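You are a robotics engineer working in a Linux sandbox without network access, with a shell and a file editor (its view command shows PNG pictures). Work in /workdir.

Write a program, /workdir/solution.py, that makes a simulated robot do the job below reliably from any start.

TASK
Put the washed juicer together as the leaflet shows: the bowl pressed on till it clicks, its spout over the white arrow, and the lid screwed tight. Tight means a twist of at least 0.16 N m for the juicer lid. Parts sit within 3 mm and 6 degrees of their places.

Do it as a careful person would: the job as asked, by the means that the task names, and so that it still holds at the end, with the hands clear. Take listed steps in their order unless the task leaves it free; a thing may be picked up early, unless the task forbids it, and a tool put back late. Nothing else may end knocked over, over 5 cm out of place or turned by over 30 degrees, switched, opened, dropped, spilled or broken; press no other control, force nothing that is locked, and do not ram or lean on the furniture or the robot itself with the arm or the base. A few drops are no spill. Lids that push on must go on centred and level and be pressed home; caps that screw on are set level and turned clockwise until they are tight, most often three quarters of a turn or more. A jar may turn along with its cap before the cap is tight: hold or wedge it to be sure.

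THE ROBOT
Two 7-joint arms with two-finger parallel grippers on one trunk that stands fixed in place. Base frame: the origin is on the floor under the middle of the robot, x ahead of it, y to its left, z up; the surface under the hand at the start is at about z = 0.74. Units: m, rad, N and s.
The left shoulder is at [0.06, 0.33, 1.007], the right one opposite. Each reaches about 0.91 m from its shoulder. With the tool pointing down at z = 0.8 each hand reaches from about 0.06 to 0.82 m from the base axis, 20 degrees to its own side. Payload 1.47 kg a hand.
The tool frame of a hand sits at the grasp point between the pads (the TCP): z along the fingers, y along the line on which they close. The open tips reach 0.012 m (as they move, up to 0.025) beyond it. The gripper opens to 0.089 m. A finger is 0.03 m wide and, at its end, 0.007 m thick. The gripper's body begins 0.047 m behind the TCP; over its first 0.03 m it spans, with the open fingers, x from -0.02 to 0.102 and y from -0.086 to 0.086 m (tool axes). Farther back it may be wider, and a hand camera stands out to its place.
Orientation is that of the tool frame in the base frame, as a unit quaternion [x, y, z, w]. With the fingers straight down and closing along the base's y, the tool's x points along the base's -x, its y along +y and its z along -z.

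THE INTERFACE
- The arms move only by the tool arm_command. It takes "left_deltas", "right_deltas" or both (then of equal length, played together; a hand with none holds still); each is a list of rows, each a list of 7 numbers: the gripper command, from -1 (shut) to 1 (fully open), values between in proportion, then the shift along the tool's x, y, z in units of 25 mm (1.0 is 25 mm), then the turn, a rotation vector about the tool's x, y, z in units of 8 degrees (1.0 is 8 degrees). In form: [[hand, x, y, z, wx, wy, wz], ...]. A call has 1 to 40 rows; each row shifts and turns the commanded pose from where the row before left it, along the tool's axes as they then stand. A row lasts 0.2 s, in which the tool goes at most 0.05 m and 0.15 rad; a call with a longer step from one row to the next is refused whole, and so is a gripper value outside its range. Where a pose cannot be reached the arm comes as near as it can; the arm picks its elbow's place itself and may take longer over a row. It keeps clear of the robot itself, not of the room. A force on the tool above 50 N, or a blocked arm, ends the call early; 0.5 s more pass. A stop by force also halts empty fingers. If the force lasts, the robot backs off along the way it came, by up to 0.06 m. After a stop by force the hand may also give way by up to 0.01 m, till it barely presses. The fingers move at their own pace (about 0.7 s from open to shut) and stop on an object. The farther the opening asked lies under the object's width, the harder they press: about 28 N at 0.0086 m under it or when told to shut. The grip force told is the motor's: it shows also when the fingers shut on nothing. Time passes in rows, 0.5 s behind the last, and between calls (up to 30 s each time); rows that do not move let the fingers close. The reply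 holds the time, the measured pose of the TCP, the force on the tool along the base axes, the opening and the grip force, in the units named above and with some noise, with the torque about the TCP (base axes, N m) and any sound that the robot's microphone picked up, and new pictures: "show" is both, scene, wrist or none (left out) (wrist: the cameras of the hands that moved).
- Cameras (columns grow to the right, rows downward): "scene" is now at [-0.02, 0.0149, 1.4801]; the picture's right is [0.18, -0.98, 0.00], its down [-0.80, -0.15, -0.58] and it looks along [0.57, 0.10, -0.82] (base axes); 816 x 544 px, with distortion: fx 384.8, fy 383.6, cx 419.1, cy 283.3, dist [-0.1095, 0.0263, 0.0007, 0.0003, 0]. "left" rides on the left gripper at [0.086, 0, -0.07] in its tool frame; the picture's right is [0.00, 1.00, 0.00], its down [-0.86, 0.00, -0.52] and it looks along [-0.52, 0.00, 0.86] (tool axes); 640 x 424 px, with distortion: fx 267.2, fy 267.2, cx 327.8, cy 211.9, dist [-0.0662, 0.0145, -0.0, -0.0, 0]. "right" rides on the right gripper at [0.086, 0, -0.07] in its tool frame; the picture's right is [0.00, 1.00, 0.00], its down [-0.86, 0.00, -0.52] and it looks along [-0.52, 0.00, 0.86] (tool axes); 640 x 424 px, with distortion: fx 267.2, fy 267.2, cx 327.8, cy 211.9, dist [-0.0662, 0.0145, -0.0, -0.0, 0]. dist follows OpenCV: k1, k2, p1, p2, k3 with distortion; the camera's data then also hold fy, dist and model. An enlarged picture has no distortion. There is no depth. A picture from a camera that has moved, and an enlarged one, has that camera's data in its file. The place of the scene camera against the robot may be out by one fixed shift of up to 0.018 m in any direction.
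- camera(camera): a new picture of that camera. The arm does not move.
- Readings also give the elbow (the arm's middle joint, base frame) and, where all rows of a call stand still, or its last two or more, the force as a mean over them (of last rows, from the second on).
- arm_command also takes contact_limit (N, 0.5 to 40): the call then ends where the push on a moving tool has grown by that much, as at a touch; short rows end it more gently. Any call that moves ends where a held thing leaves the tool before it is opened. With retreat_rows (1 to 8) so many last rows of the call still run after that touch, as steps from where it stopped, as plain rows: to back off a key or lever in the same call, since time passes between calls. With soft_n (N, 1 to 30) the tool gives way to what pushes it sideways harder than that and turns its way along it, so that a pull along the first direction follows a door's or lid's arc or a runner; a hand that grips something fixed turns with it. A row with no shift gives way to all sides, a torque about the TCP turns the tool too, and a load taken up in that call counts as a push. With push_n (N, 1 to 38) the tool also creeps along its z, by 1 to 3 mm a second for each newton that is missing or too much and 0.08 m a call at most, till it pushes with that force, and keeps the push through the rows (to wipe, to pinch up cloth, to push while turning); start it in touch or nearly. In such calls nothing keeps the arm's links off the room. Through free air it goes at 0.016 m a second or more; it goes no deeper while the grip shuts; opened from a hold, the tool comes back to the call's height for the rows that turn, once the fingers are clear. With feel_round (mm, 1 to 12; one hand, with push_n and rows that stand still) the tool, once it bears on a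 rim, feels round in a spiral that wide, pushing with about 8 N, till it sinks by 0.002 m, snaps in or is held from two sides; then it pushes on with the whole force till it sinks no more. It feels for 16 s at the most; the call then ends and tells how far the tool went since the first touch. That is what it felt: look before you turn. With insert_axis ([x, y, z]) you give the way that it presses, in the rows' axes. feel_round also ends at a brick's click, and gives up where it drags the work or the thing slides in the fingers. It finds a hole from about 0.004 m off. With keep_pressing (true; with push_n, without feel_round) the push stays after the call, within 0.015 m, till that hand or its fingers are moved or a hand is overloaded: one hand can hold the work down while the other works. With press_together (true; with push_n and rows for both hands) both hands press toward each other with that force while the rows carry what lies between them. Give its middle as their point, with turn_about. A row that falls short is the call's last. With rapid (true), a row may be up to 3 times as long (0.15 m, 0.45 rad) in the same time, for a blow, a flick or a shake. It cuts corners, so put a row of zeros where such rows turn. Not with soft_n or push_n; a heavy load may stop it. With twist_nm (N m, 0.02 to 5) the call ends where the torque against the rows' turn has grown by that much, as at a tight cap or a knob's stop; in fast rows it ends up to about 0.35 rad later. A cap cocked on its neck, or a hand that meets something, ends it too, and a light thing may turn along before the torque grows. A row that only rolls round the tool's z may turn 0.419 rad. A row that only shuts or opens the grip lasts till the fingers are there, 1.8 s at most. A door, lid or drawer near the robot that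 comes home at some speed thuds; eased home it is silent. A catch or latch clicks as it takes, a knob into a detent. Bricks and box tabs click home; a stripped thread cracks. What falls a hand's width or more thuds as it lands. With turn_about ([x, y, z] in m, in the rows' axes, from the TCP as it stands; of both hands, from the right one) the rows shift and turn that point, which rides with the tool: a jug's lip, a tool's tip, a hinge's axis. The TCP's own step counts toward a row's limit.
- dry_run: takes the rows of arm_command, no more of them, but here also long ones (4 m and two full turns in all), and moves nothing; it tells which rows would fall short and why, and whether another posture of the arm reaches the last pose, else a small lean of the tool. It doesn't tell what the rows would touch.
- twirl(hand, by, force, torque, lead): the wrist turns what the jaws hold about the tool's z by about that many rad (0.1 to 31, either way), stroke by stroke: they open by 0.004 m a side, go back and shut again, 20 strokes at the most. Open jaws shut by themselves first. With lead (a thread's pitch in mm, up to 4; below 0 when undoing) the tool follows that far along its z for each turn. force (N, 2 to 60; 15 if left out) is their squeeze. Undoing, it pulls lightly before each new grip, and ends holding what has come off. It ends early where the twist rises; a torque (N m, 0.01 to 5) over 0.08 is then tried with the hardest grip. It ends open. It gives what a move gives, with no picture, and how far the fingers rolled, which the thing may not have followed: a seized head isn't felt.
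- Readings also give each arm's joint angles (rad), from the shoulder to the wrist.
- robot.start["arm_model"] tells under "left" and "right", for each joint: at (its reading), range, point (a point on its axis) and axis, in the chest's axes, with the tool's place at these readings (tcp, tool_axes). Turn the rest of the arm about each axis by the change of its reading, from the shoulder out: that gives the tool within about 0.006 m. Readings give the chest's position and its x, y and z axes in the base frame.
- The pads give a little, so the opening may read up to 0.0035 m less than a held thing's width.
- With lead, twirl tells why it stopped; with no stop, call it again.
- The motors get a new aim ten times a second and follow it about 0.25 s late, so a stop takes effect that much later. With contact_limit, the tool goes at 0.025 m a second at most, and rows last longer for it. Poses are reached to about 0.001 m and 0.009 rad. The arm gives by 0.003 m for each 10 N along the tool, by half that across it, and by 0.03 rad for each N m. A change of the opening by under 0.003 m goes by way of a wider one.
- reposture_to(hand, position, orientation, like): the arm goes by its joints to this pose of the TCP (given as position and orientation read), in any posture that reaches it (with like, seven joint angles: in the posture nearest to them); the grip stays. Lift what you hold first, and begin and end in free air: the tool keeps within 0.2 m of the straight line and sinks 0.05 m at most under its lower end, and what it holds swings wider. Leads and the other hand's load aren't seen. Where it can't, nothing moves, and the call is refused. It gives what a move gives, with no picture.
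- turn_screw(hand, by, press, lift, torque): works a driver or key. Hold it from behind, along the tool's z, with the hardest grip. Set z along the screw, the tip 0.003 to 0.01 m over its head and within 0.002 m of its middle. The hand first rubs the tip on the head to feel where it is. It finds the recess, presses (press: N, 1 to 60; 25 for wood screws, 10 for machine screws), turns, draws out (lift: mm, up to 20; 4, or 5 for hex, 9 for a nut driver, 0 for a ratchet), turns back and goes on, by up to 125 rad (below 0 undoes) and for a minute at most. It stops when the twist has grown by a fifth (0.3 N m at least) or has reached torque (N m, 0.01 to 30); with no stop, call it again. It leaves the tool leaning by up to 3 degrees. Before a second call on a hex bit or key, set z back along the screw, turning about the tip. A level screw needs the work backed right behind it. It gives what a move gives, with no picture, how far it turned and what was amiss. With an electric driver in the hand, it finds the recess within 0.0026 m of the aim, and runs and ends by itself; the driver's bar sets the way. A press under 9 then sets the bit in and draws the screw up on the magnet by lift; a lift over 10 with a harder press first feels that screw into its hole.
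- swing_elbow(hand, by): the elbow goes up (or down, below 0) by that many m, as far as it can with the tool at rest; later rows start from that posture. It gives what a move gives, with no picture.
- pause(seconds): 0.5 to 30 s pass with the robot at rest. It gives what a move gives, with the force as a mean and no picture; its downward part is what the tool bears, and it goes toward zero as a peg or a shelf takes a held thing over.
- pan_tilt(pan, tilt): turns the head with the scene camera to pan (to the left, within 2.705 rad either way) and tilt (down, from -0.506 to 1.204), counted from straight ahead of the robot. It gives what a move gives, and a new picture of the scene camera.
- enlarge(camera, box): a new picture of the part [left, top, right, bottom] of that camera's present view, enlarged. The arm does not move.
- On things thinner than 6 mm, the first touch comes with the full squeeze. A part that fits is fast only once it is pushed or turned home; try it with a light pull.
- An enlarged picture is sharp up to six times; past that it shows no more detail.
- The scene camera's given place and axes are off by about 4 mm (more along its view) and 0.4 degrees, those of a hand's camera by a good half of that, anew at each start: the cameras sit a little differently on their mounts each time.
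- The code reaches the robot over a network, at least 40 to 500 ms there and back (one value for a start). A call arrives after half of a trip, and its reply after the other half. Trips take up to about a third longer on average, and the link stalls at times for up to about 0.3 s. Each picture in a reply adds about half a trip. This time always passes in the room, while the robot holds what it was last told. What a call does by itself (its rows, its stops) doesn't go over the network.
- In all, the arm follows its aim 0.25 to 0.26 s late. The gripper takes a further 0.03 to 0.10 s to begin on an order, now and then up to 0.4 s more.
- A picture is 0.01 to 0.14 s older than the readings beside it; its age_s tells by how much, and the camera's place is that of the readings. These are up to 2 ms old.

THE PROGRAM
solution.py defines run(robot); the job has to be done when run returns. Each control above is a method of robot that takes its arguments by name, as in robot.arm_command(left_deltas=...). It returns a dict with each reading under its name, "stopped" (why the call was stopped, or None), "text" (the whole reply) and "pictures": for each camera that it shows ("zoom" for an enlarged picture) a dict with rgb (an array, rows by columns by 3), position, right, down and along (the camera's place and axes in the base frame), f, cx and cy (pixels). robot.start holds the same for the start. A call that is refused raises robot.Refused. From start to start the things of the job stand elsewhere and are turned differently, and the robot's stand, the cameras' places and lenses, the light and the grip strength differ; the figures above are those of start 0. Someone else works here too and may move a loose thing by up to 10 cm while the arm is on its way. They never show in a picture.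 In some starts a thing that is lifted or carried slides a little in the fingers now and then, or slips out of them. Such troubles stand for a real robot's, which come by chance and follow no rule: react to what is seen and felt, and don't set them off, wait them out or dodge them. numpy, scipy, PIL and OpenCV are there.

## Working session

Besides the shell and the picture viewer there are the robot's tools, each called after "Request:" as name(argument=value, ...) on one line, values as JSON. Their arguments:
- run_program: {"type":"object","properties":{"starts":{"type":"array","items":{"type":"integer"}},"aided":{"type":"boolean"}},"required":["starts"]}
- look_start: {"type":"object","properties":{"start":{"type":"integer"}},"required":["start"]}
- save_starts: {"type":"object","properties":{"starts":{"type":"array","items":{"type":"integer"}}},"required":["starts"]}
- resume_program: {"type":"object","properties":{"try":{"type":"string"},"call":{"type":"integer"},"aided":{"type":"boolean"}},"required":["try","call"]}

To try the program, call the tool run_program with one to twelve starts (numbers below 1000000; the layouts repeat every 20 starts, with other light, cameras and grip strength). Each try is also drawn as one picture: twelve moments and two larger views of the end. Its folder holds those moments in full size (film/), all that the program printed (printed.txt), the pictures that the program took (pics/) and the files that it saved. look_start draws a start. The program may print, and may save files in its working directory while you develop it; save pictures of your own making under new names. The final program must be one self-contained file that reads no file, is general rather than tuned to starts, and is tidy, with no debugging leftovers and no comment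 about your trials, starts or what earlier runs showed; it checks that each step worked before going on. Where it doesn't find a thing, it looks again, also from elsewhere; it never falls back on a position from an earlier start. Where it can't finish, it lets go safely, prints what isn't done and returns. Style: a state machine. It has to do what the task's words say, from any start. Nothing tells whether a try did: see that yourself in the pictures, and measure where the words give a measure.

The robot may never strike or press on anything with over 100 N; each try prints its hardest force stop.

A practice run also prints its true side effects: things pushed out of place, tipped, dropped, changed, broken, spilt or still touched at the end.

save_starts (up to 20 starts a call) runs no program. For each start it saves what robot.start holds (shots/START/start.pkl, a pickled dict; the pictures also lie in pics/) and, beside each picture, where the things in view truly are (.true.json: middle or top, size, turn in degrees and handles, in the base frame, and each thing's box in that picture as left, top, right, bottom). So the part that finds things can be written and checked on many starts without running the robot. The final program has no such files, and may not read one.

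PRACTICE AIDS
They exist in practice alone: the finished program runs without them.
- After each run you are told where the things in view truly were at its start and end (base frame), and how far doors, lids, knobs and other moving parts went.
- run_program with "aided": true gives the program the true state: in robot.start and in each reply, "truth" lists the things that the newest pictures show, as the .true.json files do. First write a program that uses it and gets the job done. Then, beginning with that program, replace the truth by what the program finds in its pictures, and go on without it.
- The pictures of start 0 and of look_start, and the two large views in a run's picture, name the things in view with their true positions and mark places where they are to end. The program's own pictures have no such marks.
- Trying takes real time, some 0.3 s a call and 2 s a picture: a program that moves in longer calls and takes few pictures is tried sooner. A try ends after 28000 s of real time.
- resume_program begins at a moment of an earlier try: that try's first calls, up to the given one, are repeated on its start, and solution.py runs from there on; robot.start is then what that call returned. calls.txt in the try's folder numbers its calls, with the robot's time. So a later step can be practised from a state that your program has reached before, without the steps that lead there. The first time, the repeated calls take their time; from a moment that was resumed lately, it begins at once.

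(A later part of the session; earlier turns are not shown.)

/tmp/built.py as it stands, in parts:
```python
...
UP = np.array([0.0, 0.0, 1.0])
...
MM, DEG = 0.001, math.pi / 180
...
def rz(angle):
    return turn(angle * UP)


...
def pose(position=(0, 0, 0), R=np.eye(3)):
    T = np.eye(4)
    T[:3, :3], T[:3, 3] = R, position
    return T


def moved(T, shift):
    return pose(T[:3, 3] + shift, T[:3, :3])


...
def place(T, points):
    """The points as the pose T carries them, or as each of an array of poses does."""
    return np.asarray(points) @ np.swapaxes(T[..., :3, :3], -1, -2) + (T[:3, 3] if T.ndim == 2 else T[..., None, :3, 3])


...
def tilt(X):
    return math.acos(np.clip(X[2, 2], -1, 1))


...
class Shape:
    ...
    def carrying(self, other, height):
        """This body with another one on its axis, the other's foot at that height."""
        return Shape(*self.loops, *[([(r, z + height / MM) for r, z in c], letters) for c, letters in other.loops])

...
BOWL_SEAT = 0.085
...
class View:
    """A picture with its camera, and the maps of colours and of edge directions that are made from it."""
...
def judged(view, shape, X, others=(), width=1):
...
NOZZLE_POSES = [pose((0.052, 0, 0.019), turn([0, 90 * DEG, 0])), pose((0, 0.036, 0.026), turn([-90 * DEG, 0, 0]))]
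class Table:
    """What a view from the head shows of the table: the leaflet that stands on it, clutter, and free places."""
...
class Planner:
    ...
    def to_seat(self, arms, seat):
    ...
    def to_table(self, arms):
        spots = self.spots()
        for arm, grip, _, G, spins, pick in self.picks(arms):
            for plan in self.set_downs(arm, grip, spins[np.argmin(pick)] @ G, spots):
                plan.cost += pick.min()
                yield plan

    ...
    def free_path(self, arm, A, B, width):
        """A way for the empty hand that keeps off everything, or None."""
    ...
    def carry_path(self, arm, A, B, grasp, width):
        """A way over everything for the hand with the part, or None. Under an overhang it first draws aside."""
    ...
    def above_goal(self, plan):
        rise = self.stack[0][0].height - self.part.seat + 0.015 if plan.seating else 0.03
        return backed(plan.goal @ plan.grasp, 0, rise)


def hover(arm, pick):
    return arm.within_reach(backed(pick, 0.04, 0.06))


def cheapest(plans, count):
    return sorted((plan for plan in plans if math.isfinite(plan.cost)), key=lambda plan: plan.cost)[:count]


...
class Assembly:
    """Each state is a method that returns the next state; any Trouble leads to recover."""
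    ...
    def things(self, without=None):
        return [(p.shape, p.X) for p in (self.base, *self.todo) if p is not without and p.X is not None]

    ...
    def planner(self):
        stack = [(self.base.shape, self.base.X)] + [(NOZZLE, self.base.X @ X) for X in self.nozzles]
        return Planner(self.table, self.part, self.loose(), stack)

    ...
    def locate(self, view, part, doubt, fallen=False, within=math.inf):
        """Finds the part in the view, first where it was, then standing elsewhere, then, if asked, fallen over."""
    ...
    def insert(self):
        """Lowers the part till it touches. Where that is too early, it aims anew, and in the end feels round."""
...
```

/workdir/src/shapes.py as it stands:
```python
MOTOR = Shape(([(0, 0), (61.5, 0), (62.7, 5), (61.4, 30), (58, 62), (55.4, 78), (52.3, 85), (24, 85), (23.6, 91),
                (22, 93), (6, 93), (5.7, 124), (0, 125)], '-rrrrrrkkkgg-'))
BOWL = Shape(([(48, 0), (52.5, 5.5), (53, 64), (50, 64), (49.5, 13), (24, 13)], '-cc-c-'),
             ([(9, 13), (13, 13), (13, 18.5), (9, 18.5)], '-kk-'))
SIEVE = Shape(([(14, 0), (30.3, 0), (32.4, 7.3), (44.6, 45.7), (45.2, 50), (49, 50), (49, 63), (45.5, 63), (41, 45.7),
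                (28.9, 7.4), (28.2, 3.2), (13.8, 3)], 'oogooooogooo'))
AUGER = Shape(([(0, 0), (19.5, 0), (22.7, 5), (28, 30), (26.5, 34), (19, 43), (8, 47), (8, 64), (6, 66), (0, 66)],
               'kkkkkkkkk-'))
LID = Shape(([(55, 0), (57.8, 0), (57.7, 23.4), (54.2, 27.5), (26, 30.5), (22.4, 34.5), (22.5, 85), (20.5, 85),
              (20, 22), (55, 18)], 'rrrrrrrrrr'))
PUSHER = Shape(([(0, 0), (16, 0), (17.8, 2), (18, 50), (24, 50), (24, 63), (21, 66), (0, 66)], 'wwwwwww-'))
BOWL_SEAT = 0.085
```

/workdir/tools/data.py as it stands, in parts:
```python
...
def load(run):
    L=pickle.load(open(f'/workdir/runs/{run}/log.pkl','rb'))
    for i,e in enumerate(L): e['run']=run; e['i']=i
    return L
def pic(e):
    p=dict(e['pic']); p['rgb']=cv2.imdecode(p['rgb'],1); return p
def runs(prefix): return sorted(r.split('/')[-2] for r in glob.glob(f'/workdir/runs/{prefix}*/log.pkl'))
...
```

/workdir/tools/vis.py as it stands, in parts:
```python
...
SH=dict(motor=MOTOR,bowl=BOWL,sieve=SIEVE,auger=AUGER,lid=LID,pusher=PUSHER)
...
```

View /workdir/runs/047_start120/film.png

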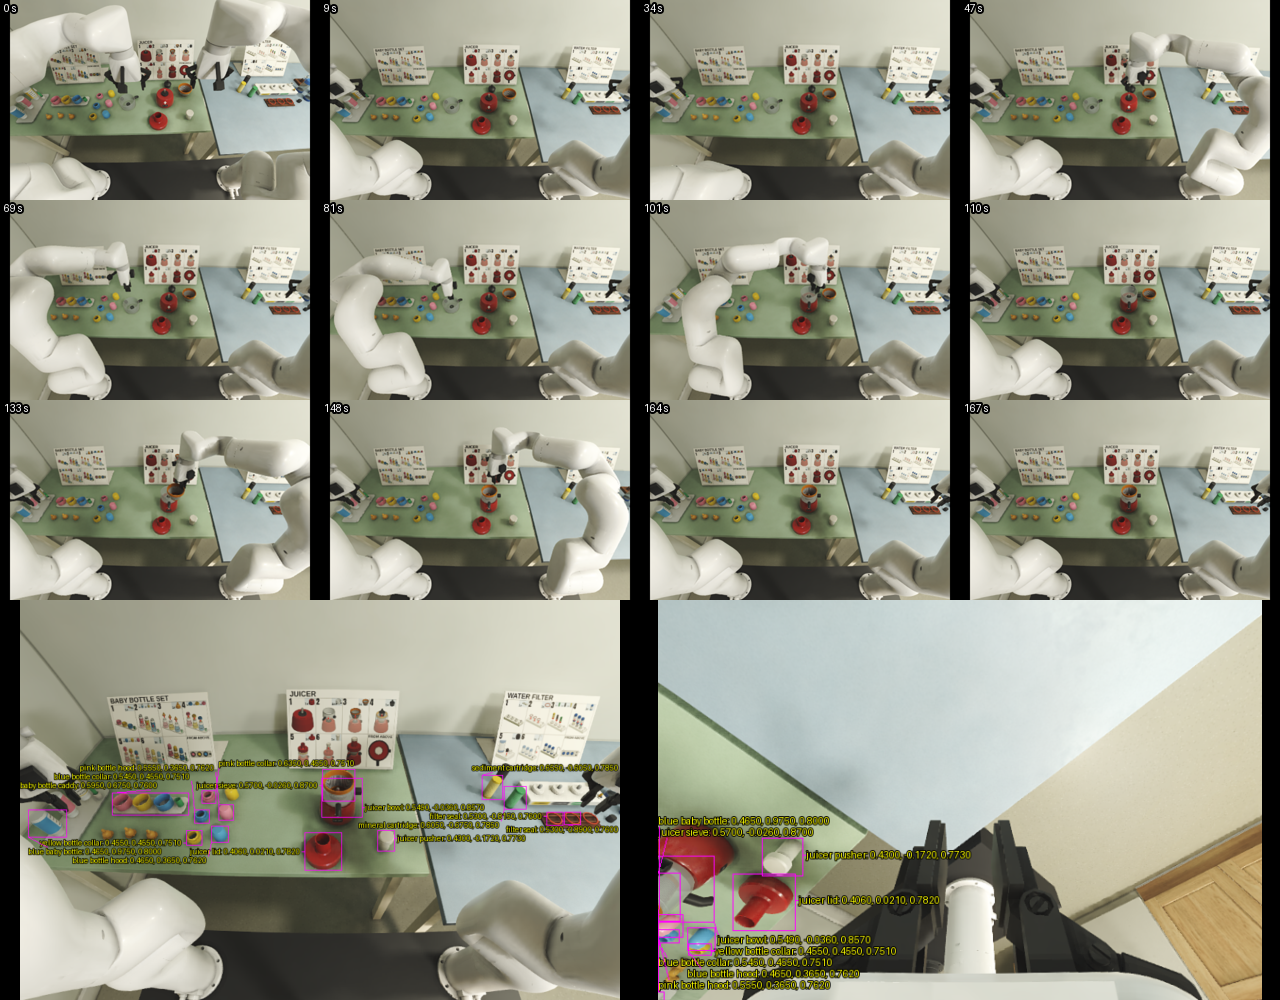

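```bash
cd /workdir; cp solution.py dev/good_047.py; ls runs/047_start120 runs/047_start120/pics | head -120; cut -c1-170 runs/047_start120/calls.txt | tail -40; ls tools dev; cat tools/build.py; cat tools/data.py
```

```text
runs/047_start120:
calls.txt
film
film.png
pics
printed.txt
solution.py

runs/047_start120/pics:
000_left.json
000_left.png
000_right.json
000_right.png
000_scene.json
000_scene.png
004_scene.json
004_scene.png
005_zoom.json
005_zoom.png
006_zoom.json
006_zoom.png
009_left.json
009_left.png
011_left.json
011_left.png
014_left.json
014_left.png
020_right.json
020_right.png
022_right.json
022_right.png
025_right.json
025_right.png
029_scene.json
029_scene.png
030_zoom.json
030_zoom.png
034_left.json
034_left.png
036_left.json
036_left.png
040_left.json
040_left.png
042_left.json
042_left.png
048_left.json
048_left.png
050_left.json
050_left.png
054_left.json
054_left.png
060_left.json
060_left.png
064_scene.json
064_scene.png
065_zoom.json
065_zoom.png
069_right.json
069_right.png
071_right.json
071_right.png
075_right.json
075_right.png
077_right.json
077_right.png
082_right.json
082_right.png
084_right.json
084_right.png
089_right.json
089_right.png
095_right.json
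095_right.png
098_scene.json
098_scene.png
099_zoom.json
099_zoom.png
100_scene.json
100_scene.png
101_zoom.json
101_zoom.png
102_scene.json
102_scene.png
103_zoom.json
103_zoom.png
104_scene.json
104_scene.png
105_zoom.json
105_zoom.png
47 101.3 s camera
48 107.9 s arm_command
49 109.1 s reposture_to
50 110.4 s pan_tilt
51 110.9 s enlarge
52 112.1 s dry_run
53 116.5 s arm_command
54 116.8 s camera
55 120.8 s arm_command
56 121.1 s camera
57 122.4 s arm_command
58 125.0 s arm_command
59 125.3 s camera
60 126.9 s arm_command
61 127.2 s camera
62 128.7 s arm_command
63 128.9 s dry_run
64 132.6 s arm_command
65 132.9 s camera
66 135.1 s arm_command
67 135.4 s camera
68 136.7 s arm_command
69 140.9 s arm_command
70 142.1 s arm_command
71 142.4 s camera
72 143.6 s arm_command
73 145.1 s arm_command
74 146.4 s arm_command
75 148.4 s arm_command
76 148.8 s camera
77 154.6 s arm_command
78 155.6 s reposture_to
79 156.9 s pan_tilt
80 157.4 s enlarge
81 159.5 s pan_tilt
82 160.0 s enlarge
83 164.3 s pan_tilt
84 164.7 s enlarge
85 166.6 s pan_tilt
86 167.1 s enlarge
dev:
drops.py
e1.py
e10.py
e2.py
e3.py
e4.py
e5.py
e6.py
e7.py
e8.py
e9.py
e_lid.py
e_lid2.py
e_sv.py
exp_close.py
exp_tight.py
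good_037.py
good_047.py
lib0.py
lib1.py
wrap.py
x1.py

tools:
build.py
bundle.py
bundle2.py
cams.pkl
cams2.pkl
data.py
drops.py
ed.py
lint.py
mont.py
prof.py
sumry.py
vis.py
import sys,glob
src=''.join(open(f).read() for f in sorted(glob.glob('/workdir/src/[a-z]_*.py'))).replace('#SHAPES#',open('/workdir/src/shapes.py').read())
src+=''.join(open('/workdir/dev/%s.py'%a).read() for a in sys.argv[1:])
compile(src,'solution.py','exec'); open('/workdir/solution.py','w').write(src); print(src.count('\n'),'lines')
import pickle,glob,cv2,numpy as np,math
from scipy.spatial.transform import Rotation
def rz(a):
    c,s=math.cos(a),math.sin(a); return np.array([[c,-s,0],[s,c,0],[0,0,1.]])
def pose(p=(0,0,0),R=np.eye(3)):
    T=np.eye(4); T[:3,:3]=R; T[:3,3]=p; return T
def load(run):
    L=pickle.load(open(f'/workdir/runs/{run}/log.pkl','rb'))
    for i,e in enumerate(L): e['run']=run; e['i']=i
    return L
def pic(e):
    p=dict(e['pic']); p['rgb']=cv2.imdecode(p['rgb'],1); return p
def runs(prefix): return sorted(r.split('/')[-2] for r in glob.glob(f'/workdir/runs/{prefix}*/log.pkl'))
def tool(e,h=None):
    h=h or e['cam']; s=e['state']; return pose(s[h+'_position'],Rotation.from_quat(s[h+'_orientation']).as_matrix())
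def true(e,n):
    t=e['truth'][n]; c=np.array(t['centre']); a=np.radians(t['yaw'])
    if n=='bowl': c=c+rz(a)@[-0.0110,0.0212,0]
    return pose([c[0],c[1],c[2]-t['size'][2]/2 if c[2]-t['size'][2]/2>0.7415 else 0.74],rz(a))
def sheet(ims,cols,out,w=None):
    ims=[cv2.resize(i,(w,int(i.shape[0]*w/i.shape[1])),interpolation=cv2.INTER_AREA) if w else i for i in ims]
    H=max(i.shape[0] for i in ims); W=max(i.shape[1] for i in ims)
    ims=[np.pad(i,((0,H-i.shape[0]),(0,W-i.shape[1]),(0,0))) for i in ims]
    while len(ims)%cols: ims.append(ims[0]*0)
    cv2.imwrite(out,np.vstack([np.hstack(ims[i:i+cols]) for i in range(0,len(ims),cols)]))
```

```bash
cd /workdir && cat dev/wrap.py; cat tools/vis.py; cat tools/ed.py; cat tools/sumry.py; cat runs/047_start120/pics/099_zoom.json; sed -n 1,48p runs/047_start120/calls.txt | cut -c1-100 | tr '\n' ';'
```

```text
# ======================= development wrapper (not part of the final program)
import pickle, traceback, time as _time
class Spy:
    def __init__(s, robot):
        s.r=robot; s.start=robot.start; s.Refused=robot.Refused; s.LOG=[]; s.truth={}; s.last=robot.start; s.tag='start'; s.name=None; s.n=0; s.out=open('trace.txt','w'); s.take(robot.start,'start'); s.hook=None
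    def say(s,*a): print('%3d %6.1f'%(s.n,s.last['time']),*a,file=s.out); s.out.flush()
    def take(s,r,call):
        for t in r.get('truth') or []: s.truth[t['name'].replace('juicer ','')]=t
        if 'left_position' in r: s.last=r
        ex=[l for l in r['text'].split('\n') if l.startswith('heard') or 'out of reach' in l or 'fall short' in l]
        st=r.get('stopped')
        if s.tag in('screw_lid','key_auger','refit_bowl') and call=='arm_command':
            h='left' if r['left_grip_width']<r['right_grip_width'] else 'right'; s.say('      f',r[h+'_force'],r[h+'_wrist_torque'],np.round(np.array(r[h+'_position'])*1e3,1))
        if ex or (st and 'as much as was asked' not in st): s.say('    ..',call,[e[:150] for e in ex],(st or '')[:130])
        for c,p in (r.get('pictures') or {}).items():
            q=dict(p); q['rgb']=cv2.imencode('.png',p['rgb'])[1]
            s.LOG.append(dict(tag=s.tag,name=s.name,n=s.n,cam=c,pic=q,truth=dict(s.truth),seen=[t['name'] for t in r.get('truth') or []],state={k:v for k,v in s.last.items() if k not in ('pictures','truth','arm_model')}))
    def __getattr__(s,k):
        def call(**kw):
            r=getattr(s.r,k)(**kw); s.n+=1; s.take(r,k); return r
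        return call
def _true(spy,n):
    t=spy.truth.get(n)
    if not t: return None
    c=np.array(t['centre'])
    if n=='bowl' and t['tilt']<10: c=c+rz(t['yaw']*DEG)@[-0.0110,0.0212,0]
    return c,t['tilt'],t['yaw']
def _watch(A,spy):
    def traced(name):
        f=getattr(Assembly,name)
        def g(self):
            spy.tag=name; spy.name=self.todo[0].name if self.todo else None; k=len(spy.LOG); t0=_time.process_time()
            try:
                h=globals().get('HOOK')
                nxt=h(self,spy,name) if h else None
                return nxt or f(self)
            except Exception as e:
                spy.say('  !!',name,repr(e)[:200]); raise
            finally:
                s='%-8s %-6s %s'%(name[:8],spy.name,self.arm.side[0]); p=self.todo[0] if self.todo else None
                if p and p.name==spy.name:
                    X=self.arm.T@inverse(self.plan.grasp) if self.arm.holding else p.X
                    if X is not None:
                        m=place(X,p.shape.middle); s+=' at %s t%.0f'%(np.round(m*1e3).astype(int),tilt(X)/DEG); tr=_true(spy,p.name)
                        if tr and len(spy.LOG)>k and name!='align':
                            s+=' err %s t%d'%(np.round((m-tr[0])*1e3,1),tr[1])
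                            if p.name=='bowl': s+=' yaw %.1f'%(wrap(azimuth(X[:3,0])-(tr[2]-90)*DEG)/DEG)
                    if self.arm.holding: s+=' w %.1f over %.1f'%(self.arm.width*1e3,self.height_over_seat()*1e3)
                if name=='choose' and self.plan:
                    P=self.plan; T=p.X@P.grasp; U=P.goal@P.grasp
                    s+=' plan c%.1f seat%d lam%.0f lean %.0f/%.0f roll %.1f/%.1f goal %s t%.0f'%(P.cost,P.seating,180-tilt(P.grasp)/DEG,180-tilt(T)/DEG,180-tilt(U)/DEG,P.arm.roll(T),P.arm.roll(U),np.round(P.goal[:3,3],2),tilt(P.goal)/DEG)
                if name in('calibrate_hands','read_arrow'): s+=' motor %s %.1f'%(np.round(self.axis*1e3,1),wrap(azimuth(self.base.X[:3,0])-np.pi)/DEG)
                if name=='survey' and self.table: s+=' leaflet %.3f edge %.3f front %.3f'%(self.table.leaflet,self.table.edge,self.table.front)
                if name.endswith('lid') or name=='key_auger': s+=' tq %.2f F %s turn %.0f'%(self.arm.torque[2],self.arm.force,self.lid_turn/DEG)
                spy.say(s,'(%.1fs)'%(_time.process_time()-t0))
                for e in spy.LOG[k:]: e['X']={q.name:q.X for q in (self.base,*self.todo)}; e['corr']={a.side:a.correction for a in self.arms}; e['shift']=self.head_shift
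        g.__name__=name; return g
    names='survey read_arrow calibrate_hands search choose approach close_in take_hold carry set_down let_go align insert try_again press_bowl key_auger screw_lid tighten_lid refit_bowl unscrew_lid release check recover put_back lower'.split()
    def look_in_hand(self):
        v,X=A.look_in_hand(self); tr=_true(spy,self.part.name); m=place(X,self.part.shape.middle)
        if tr: spy.say('    in hand err %s tilt %.1f/%d'%(np.round((m-tr[0])*1e3,1),tilt(X)/DEG,tr[1]))
        return v,X
    return type('Traced',(A,),dict({n:traced(n) for n in names if hasattr(A,n)},look_in_hand=look_in_hand))
def run(robot):
    spy=Spy(robot)
    try: _watch(Assembly,spy)(spy).run()
    except Exception: spy.say(traceback.format_exc()); print('CRASH')
    finally: pickle.dump(spy.LOG,open('log.pkl','wb'))
import sys; sys.path.insert(0,'/workdir/tools')
from data import load,pic,runs,tool,true,sheet
import glob
_src=''.join(open(f).read() for f in sorted(glob.glob('/workdir/src/[a-z]_*.py'))).replace('#SHAPES#',open('/workdir/src/shapes.py').read())
open('/tmp/built.py','w').write(_src)
exec(compile(_src,'/tmp/built.py','exec'))
SH=dict(motor=MOTOR,bowl=BOWL,sieve=SIEVE,auger=AUGER,lid=LID,pusher=PUSHER)
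def overlay(rgb,view,shape,X,k=2,pad=25,col=(255,255,0),others=(),gamma=0.75):
    o=Outline(view,shape,X,others)
    if len(o.uv)==0: return np.zeros((50,50,3),np.uint8)
    lo=np.maximum(o.uv.min(0)-pad,0).astype(int); hi=np.minimum(o.uv.max(0)+pad,view.size).astype(int)
    if k is None: k=380/max(hi-lo)
    im=(255*(rgb[lo[1]:hi[1],lo[0]:hi[0],::-1]/255.)**gamma).astype(np.uint8)
    im=cv2.resize(im,None,fx=k,fy=k,interpolation=cv2.INTER_CUBIC)
    for u,v in (o.uv-lo+0.5)*k-0.5: cv2.circle(im,(int(u*16),int(v*16)),14,col,-1,cv2.LINE_AA,4)
    return im
def mkview(e,corr=np.eye(4)):
    p=pic(e); h=e['cam']
    return View(p,corr,gripper_covers(tool(e),e['state'][h+'_grip_width']) if h in ('left','right') else ()),p['rgb']
def sub(f,a,b,n=1):
    f='/workdir/src/'+{'a':'a_geometry','b':'b_vision','c':'c_finding','d':'d_arms','e':'e_planning','f':'f_states'}[f]+'.py' if len(f)==1 else f
    s=open(f).read(); assert s.count(a)>=1,(f,a); assert n!=1 or s.count(a)==1,(f,a,s.count(a)); open(f,'w').write(s.replace(a,b))
def between(f,a,z,b):
    """replace from the start of a up to the start of z"""
    f='/workdir/src/'+{'a':'a_geometry','b':'b_vision','c':'c_finding','d':'d_arms','e':'e_planning','f':'f_states'}[f]+'.py' if len(f)==1 else f
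    s=open(f).read(); assert s.count(a)==1,(f,a,s.count(a)); i=s.index(a); j=s.index(z,i+1); open(f,'w').write(s[:i]+b+s[j:])
import sys,glob,re,pickle,numpy as np
for d in sorted(glob.glob('/workdir/runs/%s*'%sys.argv[1])):
    try: t=open(d+'/trace.txt').read().split('\n')
    except Exception: continue
    ev=[re.sub(r'\s+',' ',l)[:130] for l in t if '!!' in l or 'pop' in l or 'try_agai' in l or 'limit at' in l or 'Traceback' in l or 'refit' in l or 'unscrew' in l or 'thud' in l or 'search' in l[:22]]
    F=[np.hypot(*eval(m)[:2]) for l in t for m in re.findall(r' f (\[.*?\])',l)]
    ih=[np.abs(np.array(m.split(),float)) for l in t for m in re.findall(r'in hand err \[(.*?)\]',l)]
    tq=re.findall(r'tighten_.*over (\S+) tq (\S+).*turn (\d+)',"\n".join(t))
    pl=re.findall(r'choose +(\w)\w+ +(\w) .*seat(\d) lam(\d+)',"\n".join(t))
    print(d.split('/')[-1],t[-2].split()[:2],'Fmax %.1f'%max(F+[0]),'inhand',np.max(ih,0) if ih else '',tq,' '.join('%s%s%s%s'%(a,b.upper(),'' if c=='1' else '*',d if d!='0' else '') for a,b,c,d in pl))
    for e in ev[:8]: print('     ',e)
{"position": [-0.0146, 0.0001, 1.4849], "right": [0.0009, -1.0, 0.0], "down": [-0.7842, -0.0007, -0.6205], "along": [0.6205, 0.0006, -0.7842], "f": 721.1, "cx": 426.9, "cy": 273.9, "age_s": 0.05}1 3.7 s reposture_to;2 7.3 s reposture_to;3 8.6 s pan_tilt;4 9.2 s enlarge;5 11.2 s enlarge;6 17.6 s arm_command;7 17.9 s camera;8 22.2 s arm_command;9 22.5 s camera;10 27.0 s arm_command;11 27.2 s camera;12 34.0 s arm_command;13 36.1 s reposture_to;14 41.7 s arm_command;15 42.1 s camera;16 46.5 s arm_command;17 46.8 s camera;18 51.1 s arm_command;19 51.4 s camera;20 58.8 s arm_command;21 62.2 s reposture_to;22 63.5 s pan_tilt;23 64.0 s enlarge;24 64.9 s dry_run;25 68.9 s arm_command;26 69.2 s camera;27 73.2 s arm_command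;28 73.5 s camera;29 74.7 s arm_command;30 77.4 s arm_command;31 77.7 s camera;32 79.3 s arm_command;33 79.6 s camera;34 81.3 s arm_command;35 81.6 s dry_run;36 87.4 s arm_command;37 87.7 s camera;38 89.9 s arm_command;39 90.2 s camera;40 91.4 s arm_command;41 94.3 s arm_command;42 94.6 s camera;43 95.8 s arm_command;44 97.7 s arm_command;45 99.0 s arm_command;46 101.0 s arm_command;47 101.3 s camera;48 107.9 s arm_command;
```

```bash
cd /workdir && python3 -c "
import cv2,numpy as np
ims=[cv2.imread('runs/047_start120/pics/%s_zoom.png'%n) for n in ('030','099')]
print([i.shape for i in ims])
cv2.imwrite('/tmp/a.png',np.vstack([cv2.resize(i,(1000,int(1000*i.shape[0]/i.shape[1]))) for i in ims]))"
```

```text
[(542, 816, 3), (542, 816, 3)]
```

View /tmp/a.png

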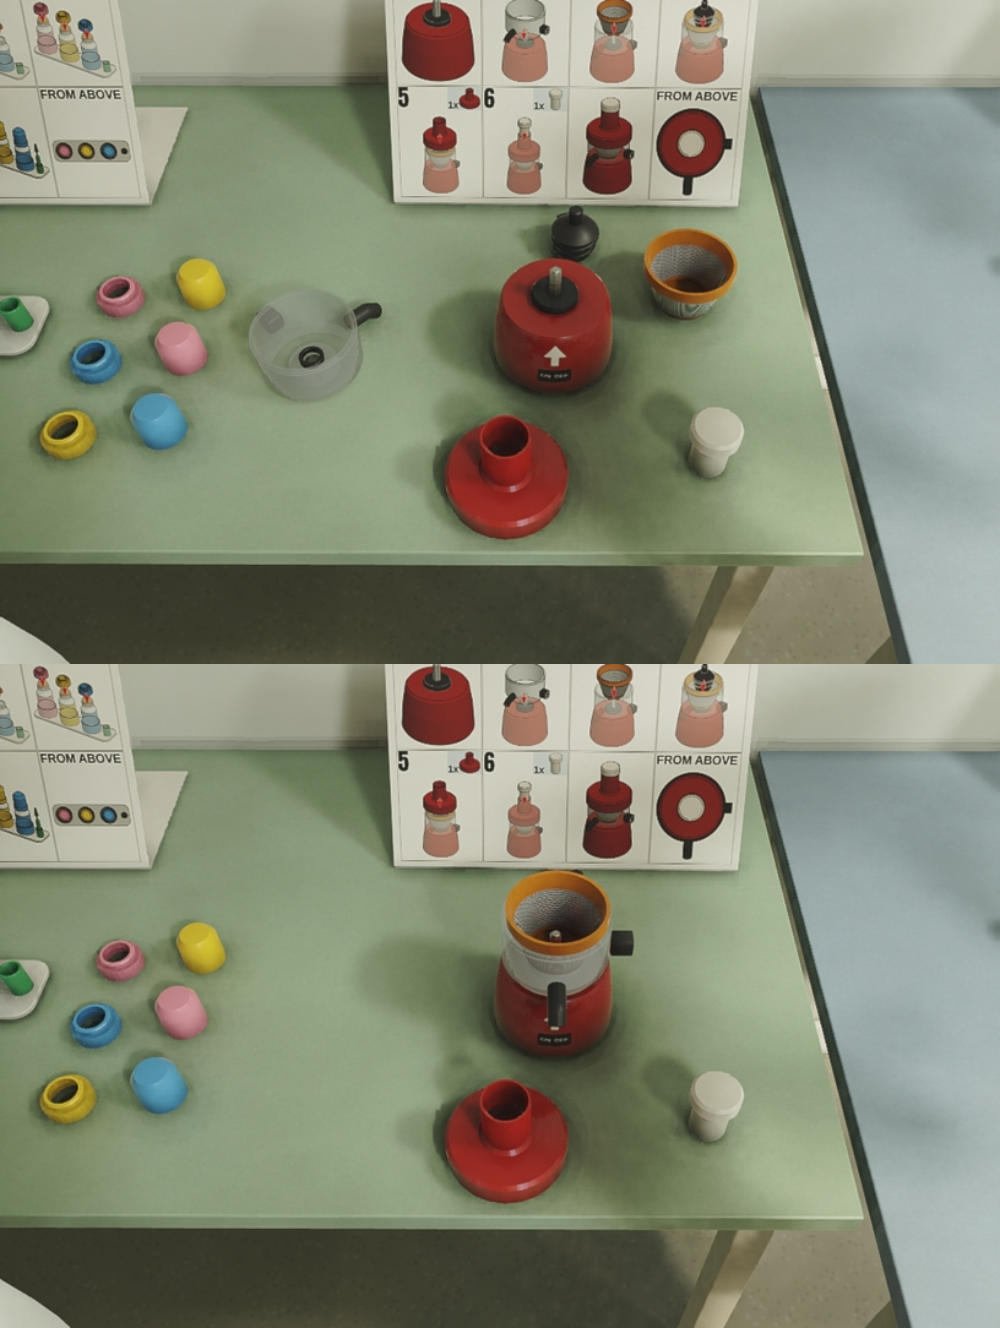

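```bash
cd /workdir && cat > dev/r120.py <<'E'
import sys,json; sys.path.insert(0,'/workdir/tools')
from vis import *
def P(run,n):
    p=json.load(open(f'/workdir/runs/{run}/pics/{n}.json')); p['rgb']=cv2.imread(f'/workdir/runs/{run}/pics/{n}.png')[...,::-1]; return p
import pickle
st=pickle.load(open(sorted(glob.glob('/workdir/shots/*/start.pkl'))[0],'rb'))
class R:
    start=st; Refused=RuntimeError
A=Assembly(R())
run='047_start120'
v=View(P(run,'005_zoom')); print(A.locate(v,A.base,5*MM),A.axis)
shift=np.array([0.57,-0.025,0.74])-A.axis; A.base.X=pose([0.57,-0.025,0.74],rz(math.pi))
for n,done in (('005',0),('030',0),('065',1),('099',2),('101',2)):
    while 5-len(A.todo)<done:
        p=A.todo.pop(0); A.base.shape=A.base.shape.carrying(p.shape,p.seat); A.nozzles=[moved(X,BOWL_SEAT*UP) for X in NOZZLE_POSES]
    v=View(P(run,n+'_zoom')); v.T=moved(v.T,shift)
    for part in sorted(A.todo,key=lambda p:-p.shape.radius):
        ok=A.locate(v,part,5*MM,fallen=n=='101' and part is A.part); print(n,part.name,ok,None if part.X is None else (np.round(part.X[:3,3],3),round(tilt(part.X)/DEG)))
    if n!='005':
        A.table=Table(v,A.base.X,A.things(),A.table); print('leaflet',A.table.leaflet,A.table.edge)
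for a in A.arms: a.T=a.aim=a.rest; a.can_follow=lambda p:True
pl=A.planner(); seat=moved(A.base.X,A.part.seat*UP)
for plans in (pl.to_seat(A.arms,seat),pl.to_table(A.arms)):
    for plan in cheapest(plans,15):
        arm,pick=plan.arm,A.part.X@plan.grasp
        print(round(plan.cost,2),arm.side,plan.seating,round(180-tilt(plan.grasp)/DEG),'there',bool(pl.free_path(arm,arm.T,hover(arm,pick),plan.grip.opening)),'onward',bool(pl.carry_path(arm,pick,pl.above_goal(plan),plan.grasp,plan.grip.width)))
E
python3 dev/r120.py
```

```text
True [ 0.5577606  -0.02982008  0.73905807]
005 lid True (array([0.409, 0.022, 0.739]), 0)
005 bowl True (array([0.549, 0.226, 0.738]), 0)
005 sieve True (array([ 0.642, -0.171,  0.738]), 0)
005 auger True (array([ 0.716, -0.052,  0.74 ]), 0)
005 pusher True (array([ 0.431, -0.171,  0.74 ]), 0)
030 lid True (array([0.409, 0.021, 0.74 ]), 0)
030 bowl True (array([0.548, 0.226, 0.74 ]), 0)
030 sieve True (array([ 0.64, -0.17,  0.74]), 0)
030 auger True (array([ 0.716, -0.052,  0.74 ]), 0)
030 pusher True (array([ 0.431, -0.171,  0.74 ]), 0)
leaflet 0.7860000000000005 0.3240000000000001
065 lid True (array([0.409, 0.021, 0.74 ]), 0)
065 sieve True (array([ 0.64, -0.17,  0.74]), 0)
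065 auger True (array([ 0.518, -0.054,  0.74 ]), 0)
065 pusher True (array([ 0.431, -0.171,  0.74 ]), 0)
leaflet 0.7860000000000005 0.3240000000000001
099 lid True (array([0.409, 0.021, 0.74 ]), 0)
099 auger True (array([ 0.519, -0.054,  0.74 ]), 0)
099 pusher True (array([ 0.431, -0.171,  0.74 ]), 0)
leaflet 0.7860000000000005 0.3240000000000001
101 lid True (array([0.409, 0.021, 0.74 ]), 0)
101 auger True (array([ 0.546, -0.056,  0.879]), 76)
101 pusher True (array([ 0.431, -0.171,  0.74 ]), 0)
leaflet 0.7860000000000005 0.3240000000000001
```

```bash
cd /workdir && ls runs | tr '\n' ' ' | fold -w 200; cat dev/e_sv.py; cat dev/drops.py; nproc; cat runs/047_start120/printed.txt | head -5 | cut -c1-300
```

```text
002_start4 003_start7 004_start17 005_start7 006_start7 007_start7 008_start7 009_start7 010_start1 011_start20 011_start22 011_start23 011_start25 011_start26 011_start29 011_start31 011_start33 011_
start34 011_start35 011_start37 011_start39 012_start35 013_start25 014_start14 015_start7 016_start0 016_start11 016_start13 016_start15 016_start26 016_start3 016_start31 016_start35 016_start37 016
_start5 017_start7 018_start0 018_start11 019_start11 019_start15 019_start3 019_start5 020_start11 021_start11 022_start11 023_start3 024_start3 025_start3 026_start11 026_start15 026_start2 026_star
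t6 027_start6 028_start6 029_start6 030_start6 031_start10 031_start12 031_start2 031_start6 031_start8 031_start9 032_start9 033_start1 033_start13 033_start4 033_start7 034_start0 034_start11 034_st
art3 034_start5 035_start14 035_start15 035_start16 035_start17 035_start18 035_start19 035_start40 035_start43 035_start45 035_start51 036_start41 036_start42 036_start44 036_start45 036_start46 036_
start47 036_start48 036_start49 036_start50 036_start52 036_start53 036_start54 037_start100 037_start101 037_start102 037_start103 037_start104 037_start105 037_start106 037_start107 037_start108 037
_start109 037_start110 037_start111 038_start101 038_start111 039_start101 040_start101 041_start101 042_start101 043_start101 044_start101 045_start101 046_start101 047_start112 047_start113 047_star
t114 047_start115 047_start116 047_start117 047_start118 047_start119 047_start120 047_start121 047_start122 047_start123 
def _arm(robot, side, command):
    a=Arm.__new__(Arm); sign=1 if side=='left' else -1
    a.robot,a.side=robot,side; a.shoulder=np.array([0.06,sign*0.33,1.007]); a.command,a.holding,a.parked,a.correction=command,None,False,None; a.sounds=[]
    a.note(robot.start); return a
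def run(robot):
    a=_arm(robot,'right',-1.0); C=a.T.copy(); print(np.round(C[:3,3]*1e3,1))
    def go(d,stride=0.004,**o):
        nonlocal C
        T=moved(C,np.array(d)*MM); a.aim=C; a.play(a.rows_along([T],stride,0.1),**o); C=T
        e=(a.T-C)[:3,3]*1e3
        r=robot.camera(camera='right'); tr=[(t['centre'],t['tilt']) for t in r['truth'] if t['name'][7:] in ('sieve',)]
        print(d,stride,list(o),'err',np.round(e,1),np.round(turn_vector(a.T[:3,:3]@C[:3,:3].T)/DEG,1),tr)
    L=dict(contact_limit=4)
    for d,s,o in [((0,0,0),.004,{}),((0,0,-48),.004,L),((0,0,0),.004,{}),((0,0,0),.004,{}),((0,0,48),.004,L),((0,0,-48),.004,L),((0,0,48),.02,{}),((0,0,-48),.02,{}),((0,0,-3),.002,L),((0,0,-3),.002,L),((0,0,-3),.002,L),((0,0,-3),.002,L)]:
        go(d,s,**o)

_DROPPED=set(); _RNG=np.random.default_rng(int(_time.time()))
WHICH=('bowl','sieve','auger','lid','pusher')
def HOOK(self,spy,name):
    if name=='carry' and self.plan.seating and self.part.name not in _DROPPED and self.part.name in WHICH:
        _DROPPED.add(self.part.name)
        arm,plan,planner=self.arm,self.plan,self.planner()
        above=planner.above_goal(plan); beside=arm.within_reach(moved(above,-0.07*above[:3,0]*[1,1,0]))
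        path=planner.carry_path(arm,arm.T,beside,plan.grasp,plan.grip.width)+arm.route(beside,above,above[2,3])
        rows=arm.rows_along(path,0.03,0.145); k=int(_RNG.uniform(0.8,1.0)*len(rows))
        d=[[-1.0,*map(float,r)] for r in rows[:k]]+[[min(1,(plan.grip.width+0.012)/0.0445-1),*map(float,r)] for r in rows[k:k+2]]
        arm.set_opening(plan.grip.width+0.012)
        for i in range(0,len(d),40): arm.note(self.robot.arm_command(**{arm.side+'_deltas':d[i:i+40]}))
        arm.holding=None; spy.say('FORCED DROP at row',k,'of',len(rows),np.round(arm.T[:3,3],2))
        raise Trouble('dropped on purpose')
2
choose: no way to take hold of the auger
choose: no way to take hold of the auger
choose: no way to take hold of the auger
choose: no way to take hold of the auger
Not done: the auger is not in its place; the lid is not in its place; the pusher is not in its place.
```

```bash
cd /workdir && cat > dev/fp.py <<'E'
"""best true and best false match of each loose part in every head survey"""
import sys; sys.path.insert(0,'/workdir/tools')
from vis import *
import pickle
st=pickle.load(open(sorted(glob.glob('/workdir/shots/*/start.pkl'))[0],'rb'))
class R:
    start=st; Refused=RuntimeError
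NAMES=['bowl','sieve','auger','lid','pusher']
def surveys(run):
    L=load(run)
    for e in L:
        if e['tag'] in('survey',) and e['cam']=='zoom' and e['name'] and 'X' in e and e['X']['motor'] is not None and all(c is not None for c in e['corr'].values()): yield e
def setup(e):
    A=Assembly(R()); A.base.X=e['X']['motor']
    while A.todo[0].name!=e['name']:
        p=A.todo.pop(0); A.base.shape=A.base.shape.carrying(p.shape,p.seat); A.nozzles=[moved(X,BOWL_SEAT*UP) for X in NOZZLE_POSES]
    v=View(pic(e)); v.T=moved(v.T,e['shift'])
    for p in A.todo: p.X=e['X'][p.name]
    return A,v
if __name__=='__main__':
    n=0
    for run in sum([runs(p) for p in sys.argv[1:]],[]):
        for e in surveys(run):
            n+=1
            for name,X in e['X'].items():
                if name=='motor' or name not in e['truth']: continue
                t=e['truth'][name]; c=np.array(t['centre'])
                if X is None: print(run,e['i'],e['name'],name,'none; true',c,t['tilt'],'juicer '+name in e['seen']); continue
                d=np.linalg.norm(place(X,SH[name].middle)-c)
                if d>0.03: print(run,e['i'],e['name'],name,'off',round(d,3),np.round(X[:3,3],3),round(tilt(X)/DEG),'true',c,t['tilt'],'juicer '+name in e['seen'])
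    print(n)
E
python3 dev/fp.py 016 019 026 031 033 034 035 036 2>&1 | cut -c1-160; grep -n "" runs/047_start114/calls.txt | grep -i -B3 -A6 "refus" | head -40
```

```text
019_start11 50 lid lid off 0.055 [ 0.533 -0.193  0.825] 180 true [ 0.538 -0.194  0.837] 0 True
019_start11 53 lid lid off 0.054 [ 0.532 -0.193  0.825] 180 true [ 0.538 -0.194  0.837] 0 True
019_start11 55 lid lid off 0.055 [ 0.532 -0.193  0.825] 180 true [ 0.538 -0.194  0.837] 0 True
019_start15 13 bowl bowl off 0.276 [0.646 0.095 0.881] 49 true [0.64  0.336 0.772] 0 True
033_start4 94 pusher pusher none; true [ 0.003 -0.473  0.022] 82 True
033_start4 108 pusher pusher none; true [ 0.003 -0.473  0.022] 82 True
033_start4 124 pusher pusher none; true [ 0.003 -0.473  0.022] 82 False
033_start4 142 pusher pusher none; true [ 0.003 -0.473  0.022] 82 True
033_start7 85 pusher pusher none; true [0.302 0.227 0.022] 82 True
033_start7 97 pusher pusher none; true [0.302 0.227 0.022] 82 True
033_start7 109 pusher pusher none; true [0.302 0.227 0.022] 82 True
033_start7 121 pusher pusher none; true [0.302 0.227 0.022] 82 True
033_start7 135 pusher pusher none; true [0.302 0.227 0.022] 82 True
033_start7 147 pusher pusher none; true [0.302 0.227 0.022] 82 True
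033_start7 159 pusher pusher none; true [0.302 0.227 0.022] 82 True
033_start7 171 pusher pusher none; true [0.302 0.227 0.022] 82 True
034_start0 101 lid lid none; true [ 0.193 -0.542  0.041] 120 True
034_start0 101 lid pusher off 0.072 [ 0.411 -0.192  0.74 ] 0 true [ 0.383 -0.257  0.762] 82 True
034_start0 117 lid lid none; true [ 0.278 -0.575  0.041] 120 True
034_start0 117 lid pusher off 0.072 [ 0.411 -0.192  0.74 ] 0 true [ 0.383 -0.257  0.762] 82 True
034_start11 19 bowl pusher off 1.078 [ 0.538 -0.086  0.74 ] 0 true [-0.037 -0.603  0.022] 82 True
034_start11 29 sieve pusher off 1.078 [ 0.538 -0.086  0.74 ] 0 true [-0.037 -0.603  0.022] 82 False
034_start11 35 sieve sieve none; true [ 0.226 -0.162  0.039] 69 True
034_start11 35 sieve pusher off 1.078 [ 0.538 -0.086  0.74 ] 0 true [-0.037 -0.603  0.022] 82 True
034_start11 51 sieve sieve none; true [ 0.227 -0.161  0.039] 69 False
034_start11 51 sieve pusher off 1.078 [ 0.538 -0.086  0.74 ] 0 true [-0.037 -0.603  0.022] 82 False
034_start11 62 sieve sieve none; true [ 0.227 -0.161  0.039] 69 False
034_start11 62 sieve pusher off 1.078 [ 0.538 -0.086  0.74 ] 0 true [-0.037 -0.603  0.022] 82 False
034_start5 35 sieve sieve none; true [ 0.551 -0.465  0.039] 69 True
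034_start5 46 sieve sieve none; true [ 0.686 -0.621  0.039] 69 True
034_start5 57 sieve sieve none; true [ 0.686 -0.621  0.039] 69 True
034_start5 68 sieve sieve none; true [ 0.686 -0.621  0.039] 69 True
034_start5 79 sieve sieve none; true [ 0.686 -0.621  0.039] 69 True
034_start5 90 sieve sieve none; true [ 0.686 -0.621  0.039] 69 True
034_start5 101 sieve sieve none; true [ 0.686 -0.621  0.039] 69 True
034_start5 112 sieve sieve none; true [ 0.686 -0.621  0.039] 69 True
034_start5 123 sieve sieve none; true [ 0.686 -0.621  0.039] 69 True
034_start5 134 sieve sieve none; true [ 0.686 -0.621  0.039] 69 True
035_start45 25 bowl bowl off 0.344 [0.871 0.364 0.788] 81 true [0.688 0.098 0.772] 0 True
035_start45 29 bowl bowl off 0.345 [0.872 0.364 0.787] 81 true [0.688 0.098 0.772] 0 True
035_start45 33 bowl bowl none; true [0.688 0.098 0.772] 0 True
036_start54 65 pusher pusher none; true [ 0.485 -0.341  0.761] 84 True
311
```

```bash
cd /workdir && cut -c1-60 runs/047_start114/calls.txt | awk '{printf "%s:%s:%s ",$1,$2,substr($4,1,5)} END{print ""}' | fold -w 220
```

```text
1:3.6:repos 2:7.0:repos 3:8.2:pan_t 4:8.3:enlar 5:10.0:enlar 6:16.3:arm_c 7:16.3:camer 8:20.3:arm_c 9:20.4:camer 10:24.5:arm_c 11:24.6:camer 12:31.4:arm_c 13:33.3:repos 14:38.8:arm_c 15:38.8:camer 16:42.9:arm_c 17:42.9:c
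amer 18:46.9:arm_c 19:47.0:camer 20:54.5:arm_c 21:57.6:repos 22:58.6:pan_t 23:58.8:enlar 24:59.4:dry_r 25:64.7:arm_c 26:64.7:camer 27:69.3:arm_c 28:69.4:camer 29:70.3:arm_c 30:72.6:arm_c 31:72.7:camer 32:73.9:arm_c 33:74
.0:camer 34:75.2:arm_c 35:75.3:dry_r 36:79.8:arm_c 37:80.0:camer 38:81.9:arm_c 39:81.9:camer 40:82.8:arm_c 41:85.3:arm_c 42:85.4:camer 43:86.2:arm_c 44:87.8:arm_c 45:88.7:arm_c 46:90.3:arm_c 47:90.3:camer 48:96.6:arm_c 4
9:97.6:repos 50:98.6:pan_t 51:98.8:enlar 52:99.4:dry_r 53:105.2:arm_c 54:105.2:camer 55:109.4:arm_c 56:109.4:camer 57:110.4:arm_c 58:112.8:arm_c 59:112.8:camer 60:113.9:arm_c 61:114.0:camer 62:115.2:arm_c 63:115.3:dry_r 
64:118.8:arm_c 65:118.9:camer 66:120.9:arm_c 67:121.0:camer 68:121.8:arm_c 69:125.9:arm_c 70:126.8:arm_c 71:128.4:arm_c 72:128.4:camer 73:134.7:arm_c 74:136.2:repos 75:137.2:pan_t 76:137.4:enlar 77:137.8:dry_r 78:141.6:a
rm_c 79:141.6:camer 80:145.4:arm_c 81:145.5:camer 82:146.3:arm_c 83:148.7:arm_c 84:148.7:camer 85:149.9:arm_c 86:150.0:camer 87:151.2:arm_c 88:151.2:dry_r 89:154.6:arm_c 90:154.6:camer 91:156.5:arm_c 92:156.6:camer 93:15
7.4:arm_c 94:160.9:arm_c 95:165.4:arm_c 96:167.8:arm_c 97:169.2:arm_c 98:170.5:arm_c 99:170.6:camer 100:175.8:arm_c 101:176.6:repos 102:177.7:pan_t 103:177.8:enlar 104:178.1:dry_r 105:184.0:arm_c 106:184.1:camer 107:187.
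9:arm_c 108:188.0:camer 109:188.2:camer 110:189.2:arm_c 111:189.3:dry_r 112:190.4:arm_c 113:190.5:camer 114:194.2:arm_c 115:194.2:camer 116:195.2:arm_c 117:197.5:arm_c 118:197.6:camer 119:199.3:arm_c 120:199.4:camer 121:
200.6:arm_c 122:200.6:dry_r 123:204.4:arm_c 124:204.4:camer 125:206.4:arm_c 126:206.4:camer 127:207.3:arm_c 128:210.2:arm_c 129:218.5:arm_c 130:219.9:arm_c 131:225.0:arm_c 132:225.8:arm_c 133:227.1:arm_c 134:228.3:arm_c 
135:229.6:arm_c 136:238.2:arm_c 137:241.1:arm_c 138:242.5:arm_c 139:247.6:arm_c 140:248.4:arm_c 141:249.7:arm_c 142:250.9:arm_c 143:252.2:arm_c 144:255.2:arm_c 145:256.8:arm_c 146:258.3:arm_c 147:259.9:arm_c 148:261.4:ar
m_c 149:263.0:arm_c 150:264.5:arm_c 151:266.1:arm_c 152:267.2:arm_c 153:268.8:arm_c 154:268.8:camer 155:273.8:arm_c 156:274.7:repos 157:275.8:pan_t 158:275.9:enlar 159:276.2:dry_r 160:280.5:arm_c 161:280.6:camer 162:284.
4:arm_c 163:284.4:camer 164:285.3:arm_c 165:287.6:arm_c 166:287.6:camer 167:289.4:arm_c 168:289.4:camer 169:290.6:arm_c 170:290.7:dry_r 171:294.9:arm_c 172:294.9:camer 173:296.8:arm_c 174:296.8:camer 175:297.6:arm_c 176:
301.8:arm_c 177:302.8:arm_c 178:304.1:arm_c 179:304.2:camer 180:309.0:arm_c 181:310.0:repos 
```

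```bash
cd /workdir && cat > dev/fp2.py <<'E'
"""false matches: the part's true place is masked out, as if it were hidden"""
import sys; sys.path.insert(0,'/workdir/dev')
from fp import *
import collections,time
out=[]
for run in sum([runs(p) for p in sys.argv[2:]],[])[int(sys.argv[1])::2]:
    table=None; done=set()
    for e in surveys(run):
        A,v=setup(e); A.table=table=Table(v,A.base.X,A.things(),table)
        if e['name'] in done: continue
        done.add(e['name'])
        for part in A.todo:
            if part.name not in e['truth']: continue
            c=np.array(e['truth'][part.name]['centre'])
            if part is not A.part and part.name!='auger': continue
            keep=part.X; part.X=None; part.missed_at=tuple(c+d for d in ([0,0,0],[0.03,0,0],[-0.03,0,0],[0,0.03,0],[0,-0.03,0]) for _ in (0,1))
            ok=A.locate(v,part,5*MM,fallen=part is A.part)
            if ok and np.linalg.norm(place(part.X,part.shape.middle)-c)>0.035:
                m=judged(v,part.shape,part.X,A.things(part))
                print(run,e['i'],e['name'],part.name,np.round(part.X[:3,3]-A.axis,3),round(tilt(part.X)/DEG),'edges %.2f colour %.2f'%(m.edges/part.edges,m.colour),flush=True)
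            part.X=keep; part.missed_at=()
E
(time python3 dev/fp2.py 0 035 036 > /tmp/fp0.txt) 2>&1 | grep real & python3 dev/fp2.py 1 035 036 > /tmp/fp1.txt; wait; cat /tmp/fp0.txt /tmp/fp1.txt | sort -k4,4 -k3,3
```

```text
real	4m19.349s
035_start14 31 auger auger [0.038 0.641 0.   ] 0 edges 1.14 colour 0.24
035_start15 32 auger auger [-0.018 -0.004  0.135] 63 edges 0.89 colour 0.23
035_start16 35 auger auger [-0.036 -0.007  0.162] 107 edges 0.78 colour 0.64
035_start17 32 auger auger [-0.028  0.     0.142] 67 edges 0.84 colour 0.60
035_start18 35 auger auger [-0.015 -0.032  0.134] 74 edges 0.80 colour 0.66
035_start19 32 auger auger [ 0.108 -0.037  0.001] 0 edges 0.81 colour 0.86
035_start40 32 auger auger [-0.03  -0.007  0.158] 107 edges 0.77 colour 0.69
035_start43 38 auger auger [-0.042  0.47   0.001] 0 edges 0.91 colour 0.30
035_start51 33 auger auger [-0.024  0.002  0.136] 49 edges 0.94 colour 0.59
036_start41 32 auger auger [-0.026 -0.009  0.139] 57 edges 0.98 colour 0.27
036_start42 32 auger auger [-0.036 -0.01   0.161] 110 edges 0.84 colour 0.73
036_start44 32 auger auger [-0.007  0.022  0.041] 122 edges 1.01 colour 0.76
036_start45 32 auger auger [ 0.105 -0.026  0.039] 120 edges 0.98 colour 0.86
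036_start46 32 auger auger [-0.032 -0.014  0.155] 102 edges 0.77 colour 0.34
036_start47 32 auger auger [-0.025 -0.029  0.139] 77 edges 0.83 colour 0.74
036_start48 38 auger auger [-0.02  -0.004  0.137] 68 edges 0.85 colour 0.37
036_start49 32 auger auger [-0.017 -0.002  0.13 ] 44 edges 0.98 colour 0.70
036_start50 32 auger auger [-0.022 -0.009  0.135] 52 edges 0.85 colour 0.35
036_start52 32 auger auger [-0.023 -0.004  0.137] 41 edges 0.89 colour 0.28
036_start53 32 auger auger [-0.019 -0.003  0.136] 44 edges 0.92 colour 0.31
036_start54 32 auger auger [0.033 0.64  0.   ] 0 edges 0.96 colour 0.22
035_start14 13 bowl auger [0.038 0.641 0.   ] 0 edges 1.15 colour 0.24
035_start19 13 bowl auger [0.028 0.633 0.   ] 0 edges 0.84 colour 0.27
035_start43 13 bowl auger [-0.042  0.469  0.001] 0 edges 0.94 colour 0.27
035_start45 13 bowl auger [-0.028  0.053  0.   ] 0 edges 0.65 colour 0.57
036_start44 13 bowl auger [-0.031  0.051  0.   ] 0 edges 0.70 colour 0.71
036_start45 13 bowl auger [-0.029  0.053  0.   ] 0 edges 0.64 colour 0.58
036_start47 13 bowl auger [-0.037  0.476 -0.   ] 0 edges 0.83 colour 0.32
036_start54 13 bowl auger [0.033 0.64  0.   ] 0 edges 0.96 colour 0.22
035_start14 22 sieve auger [0.037 0.642 0.   ] 0 edges 1.17 colour 0.24
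035_start19 23 sieve auger [0.028 0.632 0.   ] 0 edges 0.85 colour 0.28
035_start43 23 sieve auger [-0.042  0.469  0.001] 0 edges 0.92 colour 0.27
036_start44 23 sieve auger [-0.03   0.051  0.   ] 0 edges 0.73 colour 0.70
036_start45 23 sieve auger [-0.028  0.053  0.   ] 0 edges 0.68 colour 0.55
036_start49 23 sieve auger [0.032 0.639 0.   ] 0 edges 0.79 colour 0.26
036_start54 23 sieve auger [0.033 0.64  0.   ] 0 edges 0.98 colour 0.22
```

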